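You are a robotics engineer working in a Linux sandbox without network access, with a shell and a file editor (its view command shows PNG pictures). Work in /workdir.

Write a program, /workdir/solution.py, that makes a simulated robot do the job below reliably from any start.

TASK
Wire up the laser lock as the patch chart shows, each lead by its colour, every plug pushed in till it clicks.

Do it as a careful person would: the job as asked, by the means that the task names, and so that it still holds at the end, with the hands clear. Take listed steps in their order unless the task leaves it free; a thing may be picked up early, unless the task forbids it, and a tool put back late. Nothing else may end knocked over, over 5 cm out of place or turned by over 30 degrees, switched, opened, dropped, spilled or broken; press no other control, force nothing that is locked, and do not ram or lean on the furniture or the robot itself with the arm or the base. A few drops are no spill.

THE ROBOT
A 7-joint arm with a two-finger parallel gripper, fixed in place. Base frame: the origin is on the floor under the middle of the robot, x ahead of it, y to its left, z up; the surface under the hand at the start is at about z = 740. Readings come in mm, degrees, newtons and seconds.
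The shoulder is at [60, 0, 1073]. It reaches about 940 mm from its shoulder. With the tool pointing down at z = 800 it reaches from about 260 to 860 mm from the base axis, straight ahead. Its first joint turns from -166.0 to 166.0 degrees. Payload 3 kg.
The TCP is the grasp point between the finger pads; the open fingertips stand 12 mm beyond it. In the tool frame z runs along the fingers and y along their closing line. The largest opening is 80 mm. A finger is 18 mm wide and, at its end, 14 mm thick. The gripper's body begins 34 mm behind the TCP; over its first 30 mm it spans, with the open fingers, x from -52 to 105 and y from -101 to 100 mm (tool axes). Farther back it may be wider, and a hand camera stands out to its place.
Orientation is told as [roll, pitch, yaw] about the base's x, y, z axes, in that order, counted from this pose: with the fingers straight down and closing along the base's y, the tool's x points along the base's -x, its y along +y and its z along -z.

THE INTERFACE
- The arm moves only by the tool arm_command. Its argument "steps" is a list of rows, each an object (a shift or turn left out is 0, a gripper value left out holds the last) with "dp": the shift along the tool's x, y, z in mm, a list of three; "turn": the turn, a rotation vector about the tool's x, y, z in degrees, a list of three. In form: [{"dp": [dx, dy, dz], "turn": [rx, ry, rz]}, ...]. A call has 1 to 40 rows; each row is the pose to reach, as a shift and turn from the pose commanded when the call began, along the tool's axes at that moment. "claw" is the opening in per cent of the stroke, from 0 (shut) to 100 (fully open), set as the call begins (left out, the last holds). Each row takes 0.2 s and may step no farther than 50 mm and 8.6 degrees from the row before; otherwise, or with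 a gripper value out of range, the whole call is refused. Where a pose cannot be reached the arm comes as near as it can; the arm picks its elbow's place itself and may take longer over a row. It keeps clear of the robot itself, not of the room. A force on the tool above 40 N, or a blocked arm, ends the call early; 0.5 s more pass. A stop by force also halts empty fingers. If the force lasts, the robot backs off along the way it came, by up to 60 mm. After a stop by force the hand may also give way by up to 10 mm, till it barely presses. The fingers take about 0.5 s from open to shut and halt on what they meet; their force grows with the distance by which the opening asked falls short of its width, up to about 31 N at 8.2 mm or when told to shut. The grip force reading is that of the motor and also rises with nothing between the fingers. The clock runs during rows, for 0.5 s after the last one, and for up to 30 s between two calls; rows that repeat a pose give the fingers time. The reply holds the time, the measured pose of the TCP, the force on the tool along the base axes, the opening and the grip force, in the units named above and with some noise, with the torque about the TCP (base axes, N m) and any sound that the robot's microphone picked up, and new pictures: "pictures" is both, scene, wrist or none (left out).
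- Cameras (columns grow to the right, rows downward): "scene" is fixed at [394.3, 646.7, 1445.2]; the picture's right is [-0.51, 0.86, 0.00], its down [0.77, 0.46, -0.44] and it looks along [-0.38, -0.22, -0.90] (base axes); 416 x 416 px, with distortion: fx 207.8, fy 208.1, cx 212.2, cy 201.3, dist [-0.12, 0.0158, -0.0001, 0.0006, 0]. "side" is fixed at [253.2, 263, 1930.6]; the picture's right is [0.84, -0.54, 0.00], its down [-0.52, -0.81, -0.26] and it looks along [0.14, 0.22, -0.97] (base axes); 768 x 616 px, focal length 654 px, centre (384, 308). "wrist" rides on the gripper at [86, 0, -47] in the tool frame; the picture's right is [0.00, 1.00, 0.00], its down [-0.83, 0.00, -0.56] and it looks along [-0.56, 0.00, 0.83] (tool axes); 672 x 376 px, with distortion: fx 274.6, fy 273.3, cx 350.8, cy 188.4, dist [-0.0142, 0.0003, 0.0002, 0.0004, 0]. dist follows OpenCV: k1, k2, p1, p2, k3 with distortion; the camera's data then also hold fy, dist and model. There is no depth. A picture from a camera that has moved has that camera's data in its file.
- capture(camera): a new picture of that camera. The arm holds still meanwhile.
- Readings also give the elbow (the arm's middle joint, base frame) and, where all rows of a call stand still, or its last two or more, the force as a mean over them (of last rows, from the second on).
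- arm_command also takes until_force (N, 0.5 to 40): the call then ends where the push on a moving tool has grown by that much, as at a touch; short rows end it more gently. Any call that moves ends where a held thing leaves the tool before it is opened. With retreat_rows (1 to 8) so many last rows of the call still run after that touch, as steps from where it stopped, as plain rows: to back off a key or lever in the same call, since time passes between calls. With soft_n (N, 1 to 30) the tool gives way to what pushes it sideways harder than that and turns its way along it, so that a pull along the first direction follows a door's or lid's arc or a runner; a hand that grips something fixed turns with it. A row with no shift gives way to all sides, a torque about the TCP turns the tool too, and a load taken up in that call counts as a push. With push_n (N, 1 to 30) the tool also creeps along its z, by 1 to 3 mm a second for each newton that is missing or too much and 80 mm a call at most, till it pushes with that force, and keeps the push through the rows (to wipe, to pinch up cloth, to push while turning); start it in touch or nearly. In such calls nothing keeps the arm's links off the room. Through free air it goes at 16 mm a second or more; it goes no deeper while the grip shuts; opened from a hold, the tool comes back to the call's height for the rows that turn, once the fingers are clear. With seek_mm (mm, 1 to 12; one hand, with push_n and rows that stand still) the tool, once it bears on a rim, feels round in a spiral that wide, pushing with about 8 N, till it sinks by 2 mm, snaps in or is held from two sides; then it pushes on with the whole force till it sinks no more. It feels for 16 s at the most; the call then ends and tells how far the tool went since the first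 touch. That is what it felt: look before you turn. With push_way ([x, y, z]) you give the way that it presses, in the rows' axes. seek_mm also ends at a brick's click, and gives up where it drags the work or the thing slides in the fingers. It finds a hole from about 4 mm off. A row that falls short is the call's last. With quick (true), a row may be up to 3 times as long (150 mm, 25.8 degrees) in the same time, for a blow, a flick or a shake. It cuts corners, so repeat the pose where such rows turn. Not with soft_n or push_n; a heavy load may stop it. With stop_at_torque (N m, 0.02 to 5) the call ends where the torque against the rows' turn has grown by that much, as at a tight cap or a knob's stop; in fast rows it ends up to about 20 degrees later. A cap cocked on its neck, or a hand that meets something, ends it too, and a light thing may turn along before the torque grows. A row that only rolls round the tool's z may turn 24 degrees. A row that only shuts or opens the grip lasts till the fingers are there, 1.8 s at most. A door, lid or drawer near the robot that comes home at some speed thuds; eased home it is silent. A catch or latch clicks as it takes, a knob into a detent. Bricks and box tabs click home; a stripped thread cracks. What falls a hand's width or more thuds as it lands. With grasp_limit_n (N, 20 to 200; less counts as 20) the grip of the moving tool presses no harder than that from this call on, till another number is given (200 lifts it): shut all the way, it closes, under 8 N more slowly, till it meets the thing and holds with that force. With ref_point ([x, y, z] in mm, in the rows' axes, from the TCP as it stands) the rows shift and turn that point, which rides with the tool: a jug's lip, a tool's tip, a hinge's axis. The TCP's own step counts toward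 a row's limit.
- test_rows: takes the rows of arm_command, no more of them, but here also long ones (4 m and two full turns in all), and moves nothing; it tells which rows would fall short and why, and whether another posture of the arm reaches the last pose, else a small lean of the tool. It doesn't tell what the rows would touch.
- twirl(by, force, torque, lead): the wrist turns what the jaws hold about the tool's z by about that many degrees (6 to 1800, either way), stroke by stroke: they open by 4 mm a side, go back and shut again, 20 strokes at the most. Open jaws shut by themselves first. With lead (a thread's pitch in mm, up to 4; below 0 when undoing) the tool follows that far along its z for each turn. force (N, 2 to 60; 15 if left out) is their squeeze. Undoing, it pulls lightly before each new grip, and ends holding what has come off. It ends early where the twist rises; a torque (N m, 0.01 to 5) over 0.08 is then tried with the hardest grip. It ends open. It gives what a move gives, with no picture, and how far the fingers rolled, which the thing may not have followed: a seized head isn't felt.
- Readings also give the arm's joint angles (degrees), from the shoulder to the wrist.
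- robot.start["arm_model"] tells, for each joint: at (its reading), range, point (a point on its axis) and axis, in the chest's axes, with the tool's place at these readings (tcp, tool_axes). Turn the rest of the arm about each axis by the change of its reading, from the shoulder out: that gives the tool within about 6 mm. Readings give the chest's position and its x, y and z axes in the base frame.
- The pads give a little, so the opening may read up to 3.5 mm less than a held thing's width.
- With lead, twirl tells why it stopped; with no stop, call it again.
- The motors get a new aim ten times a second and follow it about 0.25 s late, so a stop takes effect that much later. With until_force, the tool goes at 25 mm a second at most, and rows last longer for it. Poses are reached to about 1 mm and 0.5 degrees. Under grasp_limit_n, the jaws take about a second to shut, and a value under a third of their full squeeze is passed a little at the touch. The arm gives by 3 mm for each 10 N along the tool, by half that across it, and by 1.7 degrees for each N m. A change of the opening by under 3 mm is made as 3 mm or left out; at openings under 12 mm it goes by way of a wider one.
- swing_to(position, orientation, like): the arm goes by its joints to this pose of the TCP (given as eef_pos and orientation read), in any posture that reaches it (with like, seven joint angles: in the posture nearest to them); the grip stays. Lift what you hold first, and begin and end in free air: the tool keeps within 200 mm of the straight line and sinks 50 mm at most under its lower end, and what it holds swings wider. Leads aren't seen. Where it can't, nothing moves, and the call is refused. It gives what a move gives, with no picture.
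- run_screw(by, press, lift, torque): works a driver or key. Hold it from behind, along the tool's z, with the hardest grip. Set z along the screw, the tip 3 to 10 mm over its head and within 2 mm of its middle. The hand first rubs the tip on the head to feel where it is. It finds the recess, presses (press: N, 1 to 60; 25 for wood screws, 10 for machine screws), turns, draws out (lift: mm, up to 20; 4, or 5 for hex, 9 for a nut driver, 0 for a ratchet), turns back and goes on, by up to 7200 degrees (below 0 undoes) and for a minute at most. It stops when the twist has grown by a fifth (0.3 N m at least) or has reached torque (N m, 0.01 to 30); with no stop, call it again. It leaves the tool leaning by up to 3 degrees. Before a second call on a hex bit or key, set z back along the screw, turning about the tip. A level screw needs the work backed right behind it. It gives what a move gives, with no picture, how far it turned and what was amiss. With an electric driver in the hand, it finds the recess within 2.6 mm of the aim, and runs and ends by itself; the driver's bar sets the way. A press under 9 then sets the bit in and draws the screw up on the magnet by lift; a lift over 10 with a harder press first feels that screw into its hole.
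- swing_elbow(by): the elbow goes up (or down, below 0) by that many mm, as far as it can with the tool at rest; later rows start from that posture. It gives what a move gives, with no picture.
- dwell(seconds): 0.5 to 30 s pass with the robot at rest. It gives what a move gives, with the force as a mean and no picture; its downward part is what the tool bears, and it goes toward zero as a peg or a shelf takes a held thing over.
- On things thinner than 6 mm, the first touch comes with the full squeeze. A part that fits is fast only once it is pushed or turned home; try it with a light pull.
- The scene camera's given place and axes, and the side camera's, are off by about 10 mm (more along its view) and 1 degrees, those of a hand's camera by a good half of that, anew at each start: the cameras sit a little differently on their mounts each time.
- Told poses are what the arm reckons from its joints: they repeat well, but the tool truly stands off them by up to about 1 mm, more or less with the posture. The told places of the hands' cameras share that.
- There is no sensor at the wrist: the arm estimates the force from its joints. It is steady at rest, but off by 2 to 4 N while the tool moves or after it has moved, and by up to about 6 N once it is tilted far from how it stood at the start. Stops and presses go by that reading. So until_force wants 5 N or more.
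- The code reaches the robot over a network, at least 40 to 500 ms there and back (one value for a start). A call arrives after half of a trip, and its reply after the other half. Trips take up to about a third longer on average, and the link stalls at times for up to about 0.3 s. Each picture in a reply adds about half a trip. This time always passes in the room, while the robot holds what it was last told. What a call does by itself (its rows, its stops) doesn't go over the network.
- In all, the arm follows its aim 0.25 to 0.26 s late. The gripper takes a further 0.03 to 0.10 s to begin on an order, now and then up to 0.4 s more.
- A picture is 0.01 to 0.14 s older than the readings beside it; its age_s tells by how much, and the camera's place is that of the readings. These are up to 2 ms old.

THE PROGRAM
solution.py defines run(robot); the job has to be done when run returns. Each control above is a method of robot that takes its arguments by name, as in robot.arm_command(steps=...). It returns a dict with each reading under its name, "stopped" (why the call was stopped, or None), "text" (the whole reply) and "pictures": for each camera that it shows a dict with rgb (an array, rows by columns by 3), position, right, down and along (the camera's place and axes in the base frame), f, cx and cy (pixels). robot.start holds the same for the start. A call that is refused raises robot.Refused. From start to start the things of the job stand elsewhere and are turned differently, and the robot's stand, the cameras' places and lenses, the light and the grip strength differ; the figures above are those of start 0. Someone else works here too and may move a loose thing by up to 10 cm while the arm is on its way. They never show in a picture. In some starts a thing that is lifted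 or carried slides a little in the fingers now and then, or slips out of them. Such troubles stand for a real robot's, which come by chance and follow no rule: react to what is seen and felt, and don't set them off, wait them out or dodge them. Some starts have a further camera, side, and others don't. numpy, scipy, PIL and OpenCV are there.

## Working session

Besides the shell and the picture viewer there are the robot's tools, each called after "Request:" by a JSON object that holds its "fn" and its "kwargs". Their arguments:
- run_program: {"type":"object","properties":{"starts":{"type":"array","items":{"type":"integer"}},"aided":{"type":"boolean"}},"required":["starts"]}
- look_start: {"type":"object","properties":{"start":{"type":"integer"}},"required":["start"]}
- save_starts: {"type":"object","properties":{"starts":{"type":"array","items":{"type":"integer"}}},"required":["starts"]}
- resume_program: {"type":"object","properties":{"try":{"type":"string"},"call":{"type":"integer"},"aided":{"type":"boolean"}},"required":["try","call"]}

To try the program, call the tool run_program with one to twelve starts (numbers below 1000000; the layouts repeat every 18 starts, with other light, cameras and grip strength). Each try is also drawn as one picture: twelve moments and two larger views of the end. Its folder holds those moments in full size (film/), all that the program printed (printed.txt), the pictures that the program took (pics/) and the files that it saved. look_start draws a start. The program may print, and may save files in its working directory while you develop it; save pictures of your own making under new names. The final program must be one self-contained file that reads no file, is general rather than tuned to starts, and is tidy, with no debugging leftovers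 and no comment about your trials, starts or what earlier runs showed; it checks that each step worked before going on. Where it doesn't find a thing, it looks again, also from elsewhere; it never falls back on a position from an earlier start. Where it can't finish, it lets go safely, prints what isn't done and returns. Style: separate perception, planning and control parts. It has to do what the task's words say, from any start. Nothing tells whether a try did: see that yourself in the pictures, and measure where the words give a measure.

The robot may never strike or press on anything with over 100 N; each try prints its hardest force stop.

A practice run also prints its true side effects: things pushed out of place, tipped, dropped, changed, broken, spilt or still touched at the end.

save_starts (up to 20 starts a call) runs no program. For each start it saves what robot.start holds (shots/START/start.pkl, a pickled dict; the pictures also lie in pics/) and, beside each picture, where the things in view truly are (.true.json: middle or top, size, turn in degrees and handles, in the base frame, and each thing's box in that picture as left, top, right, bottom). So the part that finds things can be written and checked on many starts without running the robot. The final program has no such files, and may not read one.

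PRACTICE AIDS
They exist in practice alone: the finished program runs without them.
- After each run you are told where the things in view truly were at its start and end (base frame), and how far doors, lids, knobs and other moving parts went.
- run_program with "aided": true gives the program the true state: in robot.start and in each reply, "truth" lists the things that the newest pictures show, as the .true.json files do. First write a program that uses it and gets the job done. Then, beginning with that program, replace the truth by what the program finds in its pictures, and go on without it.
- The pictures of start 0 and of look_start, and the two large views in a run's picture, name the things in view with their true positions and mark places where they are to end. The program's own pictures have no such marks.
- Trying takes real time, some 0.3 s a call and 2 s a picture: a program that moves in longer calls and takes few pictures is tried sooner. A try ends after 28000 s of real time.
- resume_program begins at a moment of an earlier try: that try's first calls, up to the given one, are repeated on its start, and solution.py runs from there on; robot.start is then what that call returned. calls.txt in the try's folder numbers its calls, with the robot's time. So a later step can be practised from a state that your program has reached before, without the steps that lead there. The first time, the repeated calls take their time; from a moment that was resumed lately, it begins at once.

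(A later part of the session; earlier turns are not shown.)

```bash
cd /workdir && ls && wc -l src/*.py && cat build.sh && cat devtail.py
```

```text
base.py
build.sh
common.py
core.py
corr0.npy
data.py
devtail.py
frames.pkl
geo.py
kin.py
logs.py
mont.py
pics
runs
shots
solution.py
src
start0
t1.py
t10.py
t11.py
t12.py
t13.py
t2.py
t3.py
t4.py
t5.py
t6.py
t7.py
t8.py
t9.py
v
vw.py
  124 src/00_head.py
  206 src/10_camera.py
  213 src/20_plugs.py
  157 src/30_kin.py
  241 src/40_plan.py
  110 src/50_arm.py
  278 src/60_job.py
 1329 total
#!/bin/bash
cd /workdir; cat src/*.py > core.py
if [ "$1" = final ]; then cp core.py solution.py; else cat core.py devtail.py > solution.py; fi
python3 -c "import solution"


# ---- development wrapper
import pickle as _pk, time as _tm, traceback as _tb
_LOG=[]
def _put(x):
    with open('log.pkl','ab') as f: _pk.dump(x,f)
def note(tag,val=None): _put(('note',tag,val))
def _slim(r):
    r=dict(r); r['pictures']={c:{**p,'rgb':cv2.imencode('.png',p['rgb'],[cv2.IMWRITE_PNG_COMPRESSION,1])[1]} for c,p in (r.get('pictures') or {}).items()}; return r
class _Spy:
    def __init__(s,r): s._r=r; s.start=r.start; s.Refused=r.Refused; s.n=0; _put(('start',_slim(r.start)))
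    def __getattr__(s,name):
        def f(**kw):
            s.n+=1
            try: r=getattr(s._r,name)(**kw)
            except s.Refused as e:
                _put(('refused',s.n,name,kw,str(e))); raise
            _put(('call',s.n,name,kw,_slim(r))); return r
        return f
_run=run
def run(robot):
    global print
    _p=print; t=_tm.time(); last=[]
    def print(*a,**k):
        s=' '.join(str(x) for x in a); _put(('print',s)); last.append(s)
    try: _run(_Spy(robot))
    except Exception: print(_tb.format_exc()[-900:])
    for s in last[-TAIL:]: _p(s)
    _p('wall',round(_tm.time()-t),'cpu',round(_tm.process_time()))
TAIL=1
```

```bash
cd /workdir && cat src/00_head.py src/10_camera.py
```

```text
"""Wire up the laser lock: eight coloured leads into the sixteen sockets of two boxes.

Apart from the first search for the boxes, everything is reckoned in the bench frame:
u runs along the front panels from the first socket, v runs into the panels and h is the
height over the table, all in mm.  A hand pose is [u, v, h, yaw, tilt, roll]: yaw is the
heading of the hand (90 faces the panels) and tilt leans the fingers toward that heading.
"""
from collections import namedtuple

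import cv2
import numpy as np
from scipy import fft
from scipy.optimize import least_squares, minimize
from scipy.spatial.transform import Rotation

# ======================================================================================
# The job and the shapes of its parts
# ======================================================================================

SOCKETS = {                                     # name: place along the panels
    "DETECTOR OUT": 0, "DETECTOR MON": 40, "SCOPE X": 93, "SCOPE Y": 133,
    "MIXER SIG": 186, "MIXER MON": 226, "MIXER REF": 266, "MIXER ERR": 306,
    "CLOCK REF": 390, "CLOCK MOD": 430, "SERVO IN": 483, "SERVO FAST": 523,
    "SERVO SLOW": 563, "LASER MOD": 616, "LASER CUR": 656, "LASER PZT": 696}
CHART = {
    "red": ("DETECTOR OUT", "MIXER SIG"), "yellow": ("DETECTOR MON", "SCOPE X"),
    "green": ("MIXER MON", "SCOPE Y"), "white": ("CLOCK REF", "MIXER REF"),
    "blue": ("MIXER ERR", "SERVO IN"), "purple": ("CLOCK MOD", "LASER MOD"),
    "orange": ("SERVO FAST", "LASER CUR"), "black": ("SERVO SLOW", "LASER PZT")}
COLOURS = list(CHART)
PAIRS = {colour: [list(SOCKETS).index(name) for name in names] for colour, names in CHART.items()}
SOCKET_U = np.array(list(SOCKETS.values()), float)
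SOCKET_H = 39.9
BOXES = np.array([[-36, -2, 0], [732, 134, 105]], float)    # corners of both boxes together
SHOULDER_H = 333                                # the robot's foot is about level with the table

# A plug's axis is measured from the line between its coloured body and its metal sleeve.
PLUG_R = 6.5
BOOT, BODY = (-24, -16, 2.5, 3.5), (-16, 0, PLUG_R, PLUG_R)     # from, to, radius, radius
SLEEVE, PIN = (0, 12, 5.6, 5.6), (12, 22, 2.4, 2.4)
SEATED = 12.5                                   # that line's distance from the panel when home
LEAD_SPAN = 330                                 # from a socket to the far plug of a drawn-out lead


# ======================================================================================
# Geometry
# ======================================================================================

UP = np.array([0.0, 0.0, 1.0])
FINGERS_DOWN = np.diag([-1.0, 1.0, -1.0])


def heading(yaw, pitch=0.0):
    """Unit vector with this yaw and pitch in degrees."""
    a, b = np.radians([yaw, pitch])
    return np.array([np.cos(a) * np.cos(b), np.sin(a) * np.cos(b), np.sin(b)])


def bearing(vector):
    return np.degrees(np.arctan2(vector[1], vector[0]))


def near_angle(angle, reference):
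    """The same angle, within half a turn of the reference."""
    return reference + (angle - reference + 180) % 360 - 180


def hand_axes(pose):
    """Tool axes (as columns) of one hand pose or of many."""
    angles = np.asarray(pose)[..., 3:] * [1, -1, 1]
    return Rotation.from_euler("ZYX", angles, degrees=True).as_matrix() @ FINGERS_DOWN


def hand_pose(position, axes, yaw=90.0):
    """The pose with these tool axes whose yaw is nearest to the given one."""
    z, y, x = Rotation.from_matrix(axes @ FINGERS_DOWN).as_euler("ZYX", degrees=True)
    return np.array([*position, near_angle(z, yaw), -y, x])


def shifted(pose, by):
    return np.r_[pose[:3] + by, pose[3:]]


def at_height(pose, h):
    return np.r_[pose[:2], h, pose[3:]]


def spread(corners, step=40.0, turn=7.0, ramp=1):
    """Poses along a polyline at most a step and a turn apart, easing in and out over `ramp` of them."""
    corners = np.asarray(corners, float)
    legs = np.diff(corners, axis=0)
    cost = np.maximum(np.linalg.norm(legs[:, :3], axis=1) / step, np.linalg.norm(legs[:, 3:], axis=1) / turn)
    marks = np.r_[0, np.cumsum(cost + 1e-6)]
    n = int(np.ceil(marks[-1])) + ramp - 1
    speed = np.minimum(np.minimum(np.arange(n) + 1, n - np.arange(n)), ramp)
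    done = np.cumsum(speed) / speed.sum() * marks[-1]
    return np.stack([np.interp(done, marks, column) for column in corners.T], axis=1)


def box_distance(points, box):
    """Signed distance from points to an upright box given by two corners."""
    out = np.maximum(box[0] - points, points - box[1])
    return np.linalg.norm(np.maximum(out, 0), axis=-1) + np.minimum(out.max(axis=-1), 0)


def orthonormal(matrix):
    u, _, vt = np.linalg.svd(matrix)
    return u @ vt


class Frame:
    """A level frame, placed in the robot's base frame."""

    def __init__(self, origin=(0, 0, 0), yaw=0.0):
        self.origin, self.yaw = np.array(origin, float), yaw
        self.axes = Rotation.from_euler("z", yaw, degrees=True).as_matrix()

    def local(self, points):
        return (np.asarray(points) - self.origin) @ self.axes

    def base(self, points):
        return np.asarray(points) @ self.axes.T + self.origin


# ======================================================================================
# Perception: cameras and boxes
# ======================================================================================

class View:
    """A picture with its camera's place in a frame; `mount` corrects that place in the camera's axes."""

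    def __init__(self, picture, frame, mount=np.zeros(6)):
        told = frame.axes.T @ orthonormal(np.array([picture[k] for k in ("right", "down", "along")]).T)
        self.rgb = picture["rgb"]
        self.eye = frame.local(picture["position"]) + told @ mount[:3]
        self.axes = told @ Rotation.from_rotvec(mount[3:], degrees=True).as_matrix()
        self.lens = np.array([[picture["f"], 0, picture["cx"]],
                              [0, picture.get("fy", picture["f"]), picture["cy"]], [0, 0, 1]])
        self.dist = np.array(picture.get("dist", np.zeros(5)), float)

    def project(self, points):
        """Pixels of points; those far outside the view come out negative."""
        q = (np.asarray(points, float) - self.eye) @ self.axes
        depth = np.maximum(q[..., 2], 1e-3)
        x, y = q[..., 0] / depth, q[..., 1] / depth
        k1, k2, p1, p2, k3 = self.dist
        r2 = x * x + y * y
        gain = 1 + r2 * (k1 + r2 * (k2 + r2 * k3))
        pixels = np.stack([x * gain + 2 * p1 * x * y + p2 * (r2 + 2 * x * x),
                           y * gain + p1 * (r2 + 2 * y * y) + 2 * p2 * x * y], axis=-1)
        return np.where(r2[..., None] < 5, pixels * self.lens.diagonal()[:2] + self.lens[:2, 2], -100.0)

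    def shows(self, points, margin=0):
        pixels = self.project(points)
        return ((pixels >= margin) & (pixels < np.array(self.rgb.shape[1::-1]) - 1 - margin)).all(axis=-1)

    def rays(self, pixels):
        flat = cv2.undistortPoints(np.reshape(pixels, (-1, 1, 2)).astype(float), self.lens, self.dist)[:, 0]
        return np.c_[flat, np.ones(len(flat))] @ self.axes.T

    def at_level(self, pixels, h):
        """The points at height h that these pixels show."""
        rays = self.rays(pixels)
        return self.eye + rays * ((h - self.eye[2]) / np.minimum(rays[:, 2], -1e-3))[:, None]

    def sample(self, points, image=None):
        """The picture (or an image of its size) at a grid of points."""
        pixels = self.project(points).astype(np.float32)
        return cv2.remap(self.rgb if image is None else image, pixels, None, cv2.INTER_LINEAR)


def grid(corner, across, down, columns, rows):
    x, y = np.meshgrid(np.arange(columns), np.arange(rows))
    return np.asarray(corner, float) + x[..., None] * np.asarray(across) + y[..., None] * np.asarray(down)


def blur(image, sigma):
    return cv2.GaussianBlur(image, (0, 0), sigma)


def detail(image, mask, sigma):
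    """An image less its local mean within a mask."""
    return (image - blur(image * mask, sigma) / (blur(mask, sigma) + 1e-6)) * mask


def lid_pattern():
    """Light and dark of the boxes' tops at 1 mm a pixel, with its middle at u = 348, v = 66."""
    pattern, mask = np.zeros((2, 180, 820), np.float32)

    def paint(image, u0, u1, v0, v1, shade):
        image[int(v0 + 24):int(v1 + 24), int(u0 + 62):int(u1 + 62)] = shade

    paint(mask, -33, 729, 2, 131, 1)
    paint(pattern, 343, 353, 0, 133, -0.8)                          # gap between the boxes
    for box in (0, 390):
        paint(pattern, box - 26, box + 332, 6, 34, 0.25)            # white strip
        paint(pattern, box - 26, box + 332, 34, 57, -0.55)          # blue strip
        for vent in range(box + 21, box + 301, 20):
            paint(pattern, vent, vent + 4, 76, 120, -0.8)
    for u in SOCKET_U:                                              # lettering
        paint(pattern, u - 15, u + 15, 15, 26, -0.1)
    for u, width in ((20, 78), (113, 72), (246, 68), (410, 74), (523, 74), (656, 70)):
        paint(pattern, u - width / 2, u + width / 2, 38, 53, -0.1)
    pattern = detail(blur(pattern, 2.5), mask, 16)
    return pattern / np.sqrt((pattern ** 2).sum() * mask.sum())


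def guess_benches(views, table_z):
    """Rough bench frames with their scores, the best first, from the boxes' tops in views of the base frame."""
    size, cell, half = 560, 4.0, 110
    corner = np.array([200 - size * cell / 2, -size * cell / 2, table_z + BOXES[1, 2]])
    points = grid(corner, [cell / 2, 0, 0], [0, cell / 2, 0], 2 * size, 2 * size)
    spectra = []
    for view in views:
        top, seen = (cv2.resize(image.astype(np.float32), (size, size), interpolation=cv2.INTER_AREA)
                     for image in (view.sample(points)[..., :2].mean(axis=2), view.shows(points)))
        top = detail(np.log(top + 12), (seen > 0.99).astype(np.float32), 4)
        spectra.append(fft.rfft2(top / np.sqrt(blur(top * top, 8) + 0.05 ** 2)))
    pattern, found = lid_pattern(), []
    for yaw in np.arange(-180, 180, 1.5):
        turn = Frame(yaw=yaw).axes
        warp = np.c_[turn[:2, :2].T * cell, [410, 90] - turn[:2, :2].T @ [half * cell, half * cell]]
        kernel = cv2.warpAffine(pattern, warp, (2 * half + 1,) * 2, flags=cv2.INTER_LINEAR | cv2.WARP_INVERSE_MAP)
        kernel = np.conj(fft.rfft2(kernel, (size, size)))
        for spectrum in spectra:
            match = fft.irfft2(spectrum * kernel, (size, size))
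            row, column = np.unravel_index(match.argmax(), match.shape)
            middle = corner[:2] + ((np.array([column, row]) + half) % size + 0.25) * cell
            found.append((match.max(), Frame(np.r_[middle, table_z] - turn @ [348, 66, 0], yaw)))
    guesses = []
    for score, frame in sorted(found, key=lambda item: -item[0]):
        u, v, _ = frame.local([0, 0, 0])
        in_reach = -250 < u < 950 and -900 < v < -350
        if in_reach and all(abs(near_angle(frame.yaw - other.yaw, 0)) > 8 for _, other in guesses):
            guesses.append((score, frame))
    return guesses[:2]


def socket_holes(view, band):
    """Pixels of the dark round holes that the panels show within `band` mm of the sockets' height."""
    cell, reach = 0.5, 16
    points = grid([-70, 0, SOCKET_H + band + 9], [cell, 0, 0], [0, 0, -cell], 1680, int((2 * band + 18) / cell))
    grey = blur(view.sample(points).astype(np.float32).mean(axis=2), 1)
    y, x = np.mgrid[-reach:reach + 1, -reach:reach + 1] * cell
    r = np.hypot(x, y)
    hole, rim = r < 2.8, (r > 4.3) & (r < 7.5)
    score = cv2.filter2D(np.log(grey + 5), -1, (rim / rim.sum() - hole / hole.sum()).astype(np.float32))
    peaks = (score == cv2.dilate(score, np.ones((31, 31)))) & (score > 0.45)
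    found = []
    for row, column in np.argwhere(peaks[reach:-reach, reach:-reach]):
        patch = grey[row:row + 2 * reach + 1, column:column + 2 * reach + 1]
        dark, light = patch[r < 1.5].mean(), np.median(patch[(r > 4) & (r < 5.5)])
        if patch[(r > 5) & (r < 8)].min() < 0.45 * light or dark > 0.7 * light:
            continue
        weight = np.clip(((dark + light) / 2 - patch) / (light - dark) * 2 + 0.5, 0, 1) * (r < 5)
        offset = np.array([(weight * x).sum(), 0, -(weight * y).sum()]) / weight.sum()
        found.append(points[row + reach, column + reach] + offset)
    return view.project(np.reshape(found, (-1, 3)))


def match_socket_row(views, frame):
    """The bench frame that puts the sockets on the holes in these views, or None if there is none nearby."""
    holes = [(view, socket_holes(view, 28)) for view in views]
    spots = np.vstack([view.at_level(pixels, SOCKET_H)[:, :2] for view, pixels in holes if len(pixels)]
                      + [np.zeros((0, 2))])
    best, least = None, 7.0
    for yaw in np.arange(-4, 4.1, 0.5):
        row = SOCKET_U[:, None] * heading(yaw)[:2]
        for shift in (spots[:, None] - row).reshape(-1, 2):
            if np.linalg.norm(shift + row[8] - [SOCKET_U[8], 0]) < 55:
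                miss = np.linalg.norm(spots[:, None] - shift - row, axis=2).min(axis=0)
                votes = np.exp(-(miss / 5) ** 2).sum()
                if votes > least:
                    best, least = Frame(frame.base([*shift, 0]), frame.yaw + yaw), votes
    return best


class Calibration:
    """The bench frame, the sockets' places and the hand camera's mount, fitted to pictures of the sockets."""

    SPREAD = np.array([6, 6, 6, 0.7, 0.7, 0.7, 30, 30, 10, 3, 4, 4, 1])

    def __init__(self, frame):
        self.first_frame, self.pictures = frame, []
        self.values, self.sightings = np.zeros(13), []
        self.mount, self.frame, self.sockets = self._unpack(self.values)

    def _unpack(self, values):
        """Mount (6), shift and turn of the frame (4), shift and turn of the second box (3)."""
        frame = Frame(self.first_frame.base(values[6:9]), self.first_frame.yaw + values[9])
        sockets = np.c_[SOCKET_U, np.zeros(16), np.full(16, SOCKET_H)]
        sockets[8:, 0] += values[10]
        sockets[8:, 1] += values[11] + np.radians(values[12]) * (SOCKET_U[8:] - SOCKET_U[8:].mean())
        return values[:6], frame, sockets

    def _sight(self, picture):
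        view = self.view(picture)
        pixels = socket_holes(view, 9)
        if not len(pixels):
            return picture, np.zeros(0, int), pixels
        rays = view.rays(pixels)
        miss = np.abs((view.eye[0] - rays[:, 0] * view.eye[1] / rays[:, 1])[:, None] - self.sockets[:, 0])
        near = miss.min(axis=1) < 10
        return picture, miss.argmin(axis=1)[near], pixels[near]

    def _errors(self, values):
        mount, frame, sockets = self._unpack(values)
        return np.concatenate([(View(picture, frame, mount).project(sockets[which]) - pixels).ravel()
                               for picture, which, pixels in self.sightings] + [0.3 * values / self.SPREAD])

    def _solve(self):
        self.values = least_squares(self._errors, self.values, loss="soft_l1", f_scale=0.3, x_scale=self.SPREAD).x
        self.mount, self.frame, self.sockets = self._unpack(self.values)

    def add(self, pictures):
        self.pictures += pictures
        self.sightings += [self._sight(picture) for picture in pictures]
        self._solve()

    def finish(self):
        """Find the holes anew with the fitted values; tell whether the fit is sound."""
        self.sightings = [self._sight(picture) for picture in self.pictures]
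        self._solve()
        errors = np.abs(self._errors(self.values)[:-13])
        return len(errors) > 70 and np.percentile(errors, 75) < 0.8

    def view(self, picture):
        return View(picture, self.frame, self.mount)
```

```bash
cd /workdir && cat src/20_plugs.py src/30_kin.py
```

```text
# ======================================================================================
# Perception: plugs and cords
# ======================================================================================

Plug = namedtuple("Plug", "colour at yaw pitch quality")

TABLE = np.array([[-260, -290], [940, 70]], float)      # the part of the table that is searched
# Colours against the table: hue and strength of (red - green, yellow - blue) in logarithms, and the hue's leeway.
HUES = {"red": (22, 1.1, 20), "orange": (61, 1.1, 14), "yellow": (89, 1.05, 14),
        "green": (182, 0.8, 30), "blue": (242, 1.2, 24), "purple": (303, 0.85, 26)}


def ramp(values, low, high):
    return np.clip((values - low) / (high - low), 0, 1)


def colour_maps(contrast):
    """How much each pixel is of each lead's colour, and last of anything but table, from its log contrast."""
    red, green, blue = cv2.split(contrast)
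    strength, hue = cv2.cartToPolar(red - green, (red + green) / 2 - blue, angleInDegrees=True)
    maps = {name: ramp(strength, 0.25 * full, 0.65 * full) * ramp(np.abs(near_angle(hue - own, 0)), leeway + 4, leeway - 4)
            for name, (own, full, leeway) in HUES.items()}
    maps["white"] = ramp(blue, 0.1, 0.32) * ramp(np.minimum(red, green), -0.08, 0.06) * ramp(strength, 0.6, 0.45)
    maps["black"] = ramp(red + green + blue, -1.2, -2.5) * ramp(strength, 0.7, 0.5)
    return np.stack([maps[name] for name in COLOURS] + [ramp(np.linalg.norm(contrast, axis=2), 0.2, 0.55)])


def plug_probes():
    """Points on and round a plug that tell whether it is there.

    Each is: along the axis, across it, toward the camera, which way that last part counts
    (0 toward the camera, -1 and 1 so that it lies outermost to the rear or front), weight of
    the lead's colour, weight of anything but table.
    """
    probes = []
    for along, across, radius, side, own, other in (
            ((-14.5, -11, -8, -5, -1.5), (0, 2.8, 5.4), PLUG_R, 0, 1.0, 0),     # body
            ((-14.5,), (3, 5.2), PLUG_R, -1, 1.0, 0),
            ((-14, -10, -6, -2), (7.7, 9.3), 0, 0, -0.8, 0),                    # beside it
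            ((-17.5, -19.5), (5, 6.2), PLUG_R, -1, -0.8, 0),                    # behind it
            ((-18, -21, -24, -27), (0, 1.3), 0, 0, 0.6, 0),                     # boot
            ((-23, -27), (4.6,), PLUG_R, -1, -0.4, 0),
            ((1.5, 4), (0, 2.5, 4.6), 6, 0, -0.8, 0),                           # sleeve
            ((2.5, 6.5, 10.5), (0, 4.2), SLEEVE[2], 1, 0, 0.5),
            ((3, 6.5, 10), (7.5,), 0, 0, 0, -0.3),
            ((14, 17, 20.5), (0, 1.2), 0, 0, 0, 0.4),                           # pin
            ((15, 18, 21), (4.6,), SLEEVE[2], 1, 0, -0.35),
            ((25, 28), (0, 1.5), 3, 1, -0.3, -0.3)):
        probes += [[s, y, np.sqrt(max(radius ** 2 - y ** 2, 0)), side, own, other]
                   for s in along for y in {*across, *(-y for y in across)}]
    return np.array(probes)


PROBES = plug_probes()


def plug_balls(at, yaw, pitch=0.0):
    """A plug as a row of balls: middle and radius."""
    along, radius = np.array([[-21, -12, -8, -4, 3, 8, 14, 20], [3.2, 6.8, 6.5, 6.5, 5.8, 5.8, 2.5, 2.5]])
    return np.c_[at + along[:, None] * heading(yaw, pitch), radius]


def seated_plug(socket):
    return socket - [0, SEATED, 0]


class TableView:
    """A hand camera's picture of the table, as maps of the leads' colours."""

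    CELL = 2.0

    def __init__(self, view, hand, opening, filled_sockets):
        self.view = view
        columns, rows = ((TABLE[1] - TABLE[0]) / self.CELL).astype(int)
        self.floor = grid([*TABLE[0], 3], [self.CELL, 0, 0], [0, self.CELL, 0], columns, rows)
        hidden = self._hidden_pixels(hand, opening, filled_sockets)
        self.seen = view.shows(self.floor, 1) & (view.sample(self.floor, hidden) == 0) & ~self._behind_boxes()

        top = view.sample(self.floor)
        self.seen &= self._table_top(np.log(blur(top.astype(np.float32), 1) + 4))
        # Unseen cells are made half black and half white, which leaves a median as it is.
        top[~self.seen] = (np.indices(self.seen.shape).sum(axis=0) % 2 * 255)[~self.seen, None]
        self.ground = np.log(cv2.medianBlur(top, 27) + np.float32(4))

        height, width = hidden.shape
        coarse = grid([1.5, 1.5], [4, 0], [0, 4], width // 4, height // 4)
        cells = (view.at_level(coarse, 3)[:, :2] - TABLE[0]) / self.CELL
        cells = cv2.resize(cells.reshape(coarse.shape).astype(np.float32), (width, height))
        ground = cv2.remap(self.ground, cells, None, cv2.INTER_LINEAR)
        self.usable = (cv2.remap(self.seen.astype(np.uint8), cells, None, cv2.INTER_NEAREST) > 0) & (hidden == 0)
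        self.maps = colour_maps(np.log(blur(view.rgb.astype(np.float32), 0.6) + 4) - ground) * self.usable

    def _hidden_pixels(self, hand, opening, filled_sockets):
        """The fingers and the plugs that are already in."""
        hidden = np.zeros(self.view.rgb.shape[:2], np.uint8)
        corners = np.array(np.meshgrid(*[[0, 1]] * 3)).reshape(3, -1).T
        solids = [hand[:3] + (low - 1 + corners * (high - low + 2)) @ hand_axes(hand).T
                  for low, high in hand_parts(opening)[6:]]
        solids += [socket + [-8, -34, -8] + corners * [16, 34, 16] for socket in filled_sockets]
        for solid in solids:
            pixels = self.view.project(solid)
            pixels = pixels[(pixels != -100).any(axis=1)]
            if len(pixels) > 2:
                cv2.fillConvexPoly(hidden, cv2.convexHull(pixels.astype(np.int32)), 255)
        return hidden

    def _behind_boxes(self):
        bounds = (BOXES[:, None, None] - self.view.eye) / (self.floor - self.view.eye + 1e-9)
        enters, leaves = bounds.min(axis=0).max(axis=-1), bounds.max(axis=0).min(axis=-1)
        return (enters < leaves) & (enters < 1) & (leaves > 0)

    def _table_top(self, top):
        """The cells within the outline of all that has the table's tint."""
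        middle = self.seen & (np.abs(self.floor[..., 1] + 130) < 125)
        outline = np.zeros(self.seen.shape, np.uint8)
        if middle.any():
            contrast = top - np.median(top[middle], axis=0)
            light = contrast.mean(axis=2)
            alike = self.seen & (light > -1.1) & (np.linalg.norm(contrast - light[..., None], axis=2) < 0.2)
            alike = cv2.morphologyEx(alike.astype(np.uint8), cv2.MORPH_OPEN, np.ones((7, 7)))
            _, labels = cv2.connectedComponents(alike)
            inner = np.isin(labels, labels[middle & (labels > 0)])
            if inner.any():
                cv2.fillConvexPoly(outline, cv2.convexHull(cv2.findNonZero(inner.astype(np.uint8))), 1)
        inside = (np.abs(self.floor[..., 0] - 340) < 570) & (self.floor[..., 1] > -250)
        return (cv2.erode(outline, np.ones((5, 5))) > 0) | inside

    def top_map(self, colour):
        """One colour's map on the grid of the table."""
        return self.view.sample(self.floor, self.maps[COLOURS.index(colour)]) * self.seen

    def candidates(self, colour):
        """Places, not seen too much aslant, where a colour is thicker than a cord."""
        thick = blur(self.top_map(colour), 4 / self.CELL)
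        peaks = (thick == cv2.dilate(thick, np.ones((9, 9)))) & (thick > 0.45)
        peaks &= np.linalg.norm(self.floor[..., :2] - self.view.eye[:2], axis=2) < 1.75 * self.view.eye[2]
        spots = self.floor[peaks][np.argsort(-thick[peaks])[:6]]
        return self.view.at_level(self.view.project(spots), PLUG_R) if len(spots) else spots

    def cord(self, colour):
        """Points of the table that a lead covers."""
        return self.floor[self.top_map(colour) > 0.6][:, :2]

    def match(self, colour, poses):
        return plug_match(self.view, self.maps, colour, poses)


def plug_match(view, maps, colour, poses):
    """How well (at best about 1) plugs at these [u, v, h, yaw, pitch] agree with a view's colour maps."""
    axis = heading(poses[:, 3], poses[:, 4]).T
    to_eye = view.eye - poses[:, :3]
    ahead = (to_eye * axis).sum(axis=1, keepdims=True)
    facing = to_eye - ahead * axis
    facing /= np.linalg.norm(facing, axis=1, keepdims=True)
    along, across, out, side, own, other = PROBES.T
    out = out * np.where(side == 0, 1, -side * np.sign(ahead))
    points = (poses[:, None, :3] + along[:, None] * axis[:, None] + out[..., None] * facing[:, None]
              + across[:, None] * np.cross(axis, facing)[:, None])
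    if colour in ("white", "black"):            # the metal mirrors both
        own = np.where((along > 0) & (along < 12), 0.3 * own, own)
    score = view.sample(points, maps[COLOURS.index(colour)]) @ own + view.sample(points, maps[-1]) @ other
    return score / (np.maximum(own, 0).sum() + np.maximum(other, 0).sum())


def climb(score, start, steps, rounds=7):
    """Climb a score, which takes rows of values, on ever finer grids; a step of 0 holds a value."""
    moves = np.unique(np.array(np.meshgrid(*[(-step, 0, step) for step in steps])).reshape(len(steps), -1).T, axis=0)
    best, scale = np.array(start, float), 1.0
    for _ in range(rounds):
        scores = score(best + scale * moves)
        best, scale = best + scale * moves[scores.argmax()], scale * 0.68
    return best, scores.max()


def find_plugs(table_view, colour):
    """The plugs of one colour that lie in a view."""
    plugs = []
    for spot in table_view.candidates(colour):
        starts = np.array([[*(spot + ahead * heading(yaw)), yaw, 0] for yaw in range(0, 360, 15) for ahead in (4, 8, 12)])
        scores = table_view.match(colour, starts)
        first = starts[scores.argmax()]
        second = starts[np.where(np.abs(near_angle(starts[:, 3] - first[3], 0)) > 80, scores, -1).argmax()]
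        pose, quality = max((climb(lambda poses: table_view.match(colour, poses), start, (2, 2, 0, 7, 0))
                             for start in (first, second)), key=lambda fit: fit[1])
        ends = pose[:3] + np.outer([-24, 20], heading(pose[3]))
        if quality > 0.5 and table_view.view.shows(ends).all():
            plugs.append(Plug(colour, pose[:3], pose[3], 0.0, quality))
    return plugs


def distinct(plugs):
    """The best of several sightings of each plug, and at most two plugs of a colour."""
    kept = []
    for plug in sorted(plugs, key=lambda plug: -plug.quality):
        apart = all(np.linalg.norm(plug.at - other.at) > (28 if other.colour == plug.colour else 12) for other in kept)
        if apart and sum(other.colour == plug.colour for other in kept) < 2:
            kept.append(plug)
    return kept


def measure_plug(table_views, plug):
    """A plug's place, height and pitch from close views at different angles."""
    def score(poses):
        lying = ((poses[:, 2] - PLUG_R) / 3) ** 2 + (poses[:, 4] / 6) ** 2
        return np.mean([view.match(plug.colour, poses) for view in table_views], axis=0) - 0.02 * np.log1p(lying)

    rays = (plug.at - table_views[0].view.eye) / (plug.at - table_views[0].view.eye)[2]
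    pose, _ = max((climb(score, [*(plug.at + rays * rise), plug.yaw, 0], (1, 1, 0.8, 3, 3), 9) for rise in (0, 3.5, 8)),
                  key=lambda fit: fit[1])
    quality = min(view.match(plug.colour, pose[None])[0] for view in table_views)
    return Plug(plug.colour, pose[:3], pose[3], pose[4], quality)


# ======================================================================================
# Planning: reach and clearance
# ======================================================================================

class Kinematics:
    """The arm's model in a frame, for many postures at once."""

    MAST = np.array([-160.0, 165.0, 0.0])       # the post on the robot's stand, in the base frame

    def __init__(self, start, frame):
        model, chest = start["arm_model"], np.array(start["chest position"])
        self.zero, self.limits = np.array(model["at"]), np.array(model["range"]).T
        self.points = frame.local(np.array(model["point"]) + chest)
        self.axes = np.array(model["axis"]) @ frame.axes
        self.axes /= np.linalg.norm(self.axes, axis=1, keepdims=True)
        self.crosses = np.cross(np.eye(3), self.axes[:, None])
        self.tcp = frame.local(np.array(model["tcp"]) + chest)
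        self.tool = frame.axes.T @ orthonormal(np.array(model["tool_axes"]).T)
        self.shoulder, self.mast, self.yaw = self.points[0], frame.local(self.MAST), frame.yaw

    def forward(self, q):
        """TCP, tool axes, joint points and joint axes for rows of joint angles."""
        angles = np.radians(q - self.zero)[..., None, None]
        turns = np.eye(3) + np.sin(angles) * self.crosses + (1 - np.cos(angles)) * (self.crosses @ self.crosses)
        turn, shift = np.tile(np.eye(3), (len(q), 1, 1)), np.zeros((len(q), 3))
        points, axes = np.zeros((2, len(q), 7, 3))
        for i in range(7):
            points[:, i], axes[:, i] = turn @ self.points[i] + shift, turn @ self.axes[i]
            turn = turn @ turns[:, i]
            shift = points[:, i] - turn @ self.points[i]
        return turn @ self.tcp + shift, turn @ self.tool, points, axes

    def _step(self, q, position, tool, freedom=np.ones(7)):
        """One least-motion step toward a pose, and how far off (about mm) the arm was before it."""
        tcp, axes_now, points, axes = self.forward(q)
        error = np.c_[(position - tcp) / 1000, Rotation.from_matrix(tool @ axes_now.transpose(0, 2, 1)).as_rotvec()]
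        jacobian = np.concatenate([np.cross(axes, tcp[:, None] - points) / 1000, axes], axis=2)
        weighted = jacobian * freedom[:, None]
        pull = np.linalg.solve(jacobian.transpose(0, 2, 1) @ weighted + 2e-5 * np.eye(6), error[..., None])
        move = np.degrees(weighted @ pull)[..., 0]
        return q + move / np.maximum(1, np.abs(move).max(axis=1, keepdims=True) / 25), \
            np.linalg.norm(error * [1000, 1000, 1000, 200, 200, 200], axis=1)

    def azimuth(self, point):
        return near_angle(bearing(point[:2] - self.shoulder[:2]), 90)

    def wrist_yaw(self, yaw, point):
        """This heading at this point, wound the way the last joint can take it."""
        return near_angle(yaw, self.azimuth(point) + 45)

    def postures(self, pose):
        """Postures for a pose, with the elbow swung to different sides."""
        azimuth, swing = self.azimuth(pose), np.arange(-75.0, 76, 15)
        q = np.tile([azimuth + self.yaw, 25, 0, 125, 0, 45, azimuth - pose[3]], (len(swing), 1))
        q += swing[:, None] * [-0.8, 0, 1, 0, 0, 0, 0]
        tool = hand_axes(pose)
        for _ in range(14):
            q, _ = self._step(q, pose[:3], tool, np.array([1, 1, 0.02, 1, 0.5, 1, 1]))
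        return q

    def follow(self, q, poses):
        """Follow poses from each of some postures: the postures at the end, and how easy each run is.

        Ease is the least room in degrees to a joint's end stop; racing joints, missed poses
        and coming close to the mast count against it.
        """
        ease = np.full(len(q), 30.0)
        for pose, tool in zip(poses, hand_axes(poses)):
            before = q
            for _ in range(3):
                q, miss = self._step(q, pose[:3], tool)
            room = np.minimum(q - self.limits[0], self.limits[1] - q).min(axis=1)
            points = self.forward(q)[2][:, [0, 2, 3, 4, 6], :2]
            links = points[:, :-1, None] + np.diff(points, axis=1)[:, :, None] * np.linspace(0, 1, 6)[:, None]
            to_mast = np.linalg.norm(links - self.mast[:2], axis=-1).min(axis=(1, 2))
            ease = np.min([ease, room, 45 - np.abs(q - before).max(axis=1), 40 - 20 * miss, (to_mast - 95) / 2], axis=0)
        return q, ease

    def best_posture(self, corners, present=None):
        """The posture to start a path in, and its ease."""
        q = self.postures(corners[0])
        _, ease = self.follow(q, np.vstack([corners[0], spread(corners, 50, 10)]))
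        cost = np.abs(q[:, 2]) / 15 + np.abs(q[:, 4]) / 15 - np.minimum(ease, 22)
        if present is not None:
            cost += np.abs(q - present).max(axis=1) / 40
        return q[cost.argmin()], ease[cost.argmin()]


def hand_parts(opening):
    """The hand as boxes in the tool's axes."""
    gap = opening / 2
    parts = [[[-22, -101, -60], [22, 101, -35]], [[-32, -104, -105], [32, 104, -50]],   # body
             [[-51, -18, -80], [-20, 18, -45]],                                         # block ahead
             [[20, -23, -90], [96, 23, -40]], [[60, -23, -90], [105, 23, -50]],         # camera behind
             [[-50, -50, -230], [50, 50, -105]]]                                        # wrist
    for thick, z0, z1 in ((14, 2, 12), (17, -8, 2), (26, -35, -8)):                     # fingers
        parts += [[[-9, gap, z0], [9, gap + thick, z1]], [[-9, -gap - thick, z0], [9, -gap, z1]]]
    return np.array(parts, float)


def hand_outline(opening):
    """Points along the edges of the hand's parts, in the tool's axes."""
    line = np.linspace(0, 1, 9)
    edges = np.vstack([np.insert(np.tile([a, b], (9, 1)).astype(float), axis, line, axis=1)
                       for axis in range(3) for a in (0, 1) for b in (0, 1)])
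    return np.vstack([low + edges * (high - low) for low, high in hand_parts(opening)])


def room_to_boxes(positions, axes, opening):
    """Least distance from the hand at these places to the boxes and to the chart leaning behind them."""
    points = positions[:, None] + hand_outline(opening) @ axes.transpose(0, 2, 1)
    to_chart = np.maximum(points[..., 2] - 450, 0.45 * points[..., 2] - 0.9 * (points[..., 1] - 125))
    to_chart = np.maximum(to_chart, np.abs(points[..., 0] - 348) - 480)
    return min(box_distance(points, BOXES).min(), to_chart.min())


def room_to_table(positions, axes, opening):
    return (positions[:, None, 2] + axes[:, 2] @ hand_outline(opening).T).min()


def room_to_balls(pose, opening, balls):
    """Least distance from the hand to balls, given as rows of middle and radius."""
    if not len(balls):
        return np.inf
    local = (balls[:, :3] - pose[:3]) @ hand_axes(pose)
    return min((box_distance(local, part) - balls[:, 3]).min() for part in hand_parts(opening))


def camera_pose(eye, target, right):
    """The hand pose that aims its camera from the eye at the target, the picture's right near `right`."""
    along = (target - eye) / np.linalg.norm(target - eye)
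    right = right - along * (right @ along)
    right /= np.linalg.norm(right)
    in_tool = orthonormal(np.array([[0, 1, 0], [-0.83, 0, -0.56], [-0.56, 0, 0.83]]).T)
    axes = np.array([right, np.cross(along, right), along]).T @ in_tool.T
    return hand_pose(eye - axes @ [86, 0, -47], axes)


def overhead_pose(kinematics, target, height):
    """A reachable pose that looks at a point of the table as steeply as may be, or None."""
    homeward = -heading(kinematics.azimuth(target))
    for back in (0, 50, 100, 150, 200, 260, 320):
        for right in (heading(180), np.cross(homeward, UP)):
            pose = camera_pose(target + height * UP + back * homeward - [0, 25, 0], target, right)
            if kinematics.best_posture([pose, pose])[1] > 8 and room_to_boxes(pose[None, :3], hand_axes([pose]), 80) > 25:
                return pose
    return None


def socket_view_poses():
    """Poses that show the sockets from many sides, as the fit of the camera's mount needs."""
    for u in (70, 250, 450, 630):
        for yaw, tilt, roll, reach in ((122, 12, -16, 115), (90, 21, 0, 80), (58, 26, 16, 115)):
            position = [u, 0, 0] - reach * heading(yaw) + (85 + abs(roll)) * UP
            yield np.array([*position, yaw, tilt, roll])
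```

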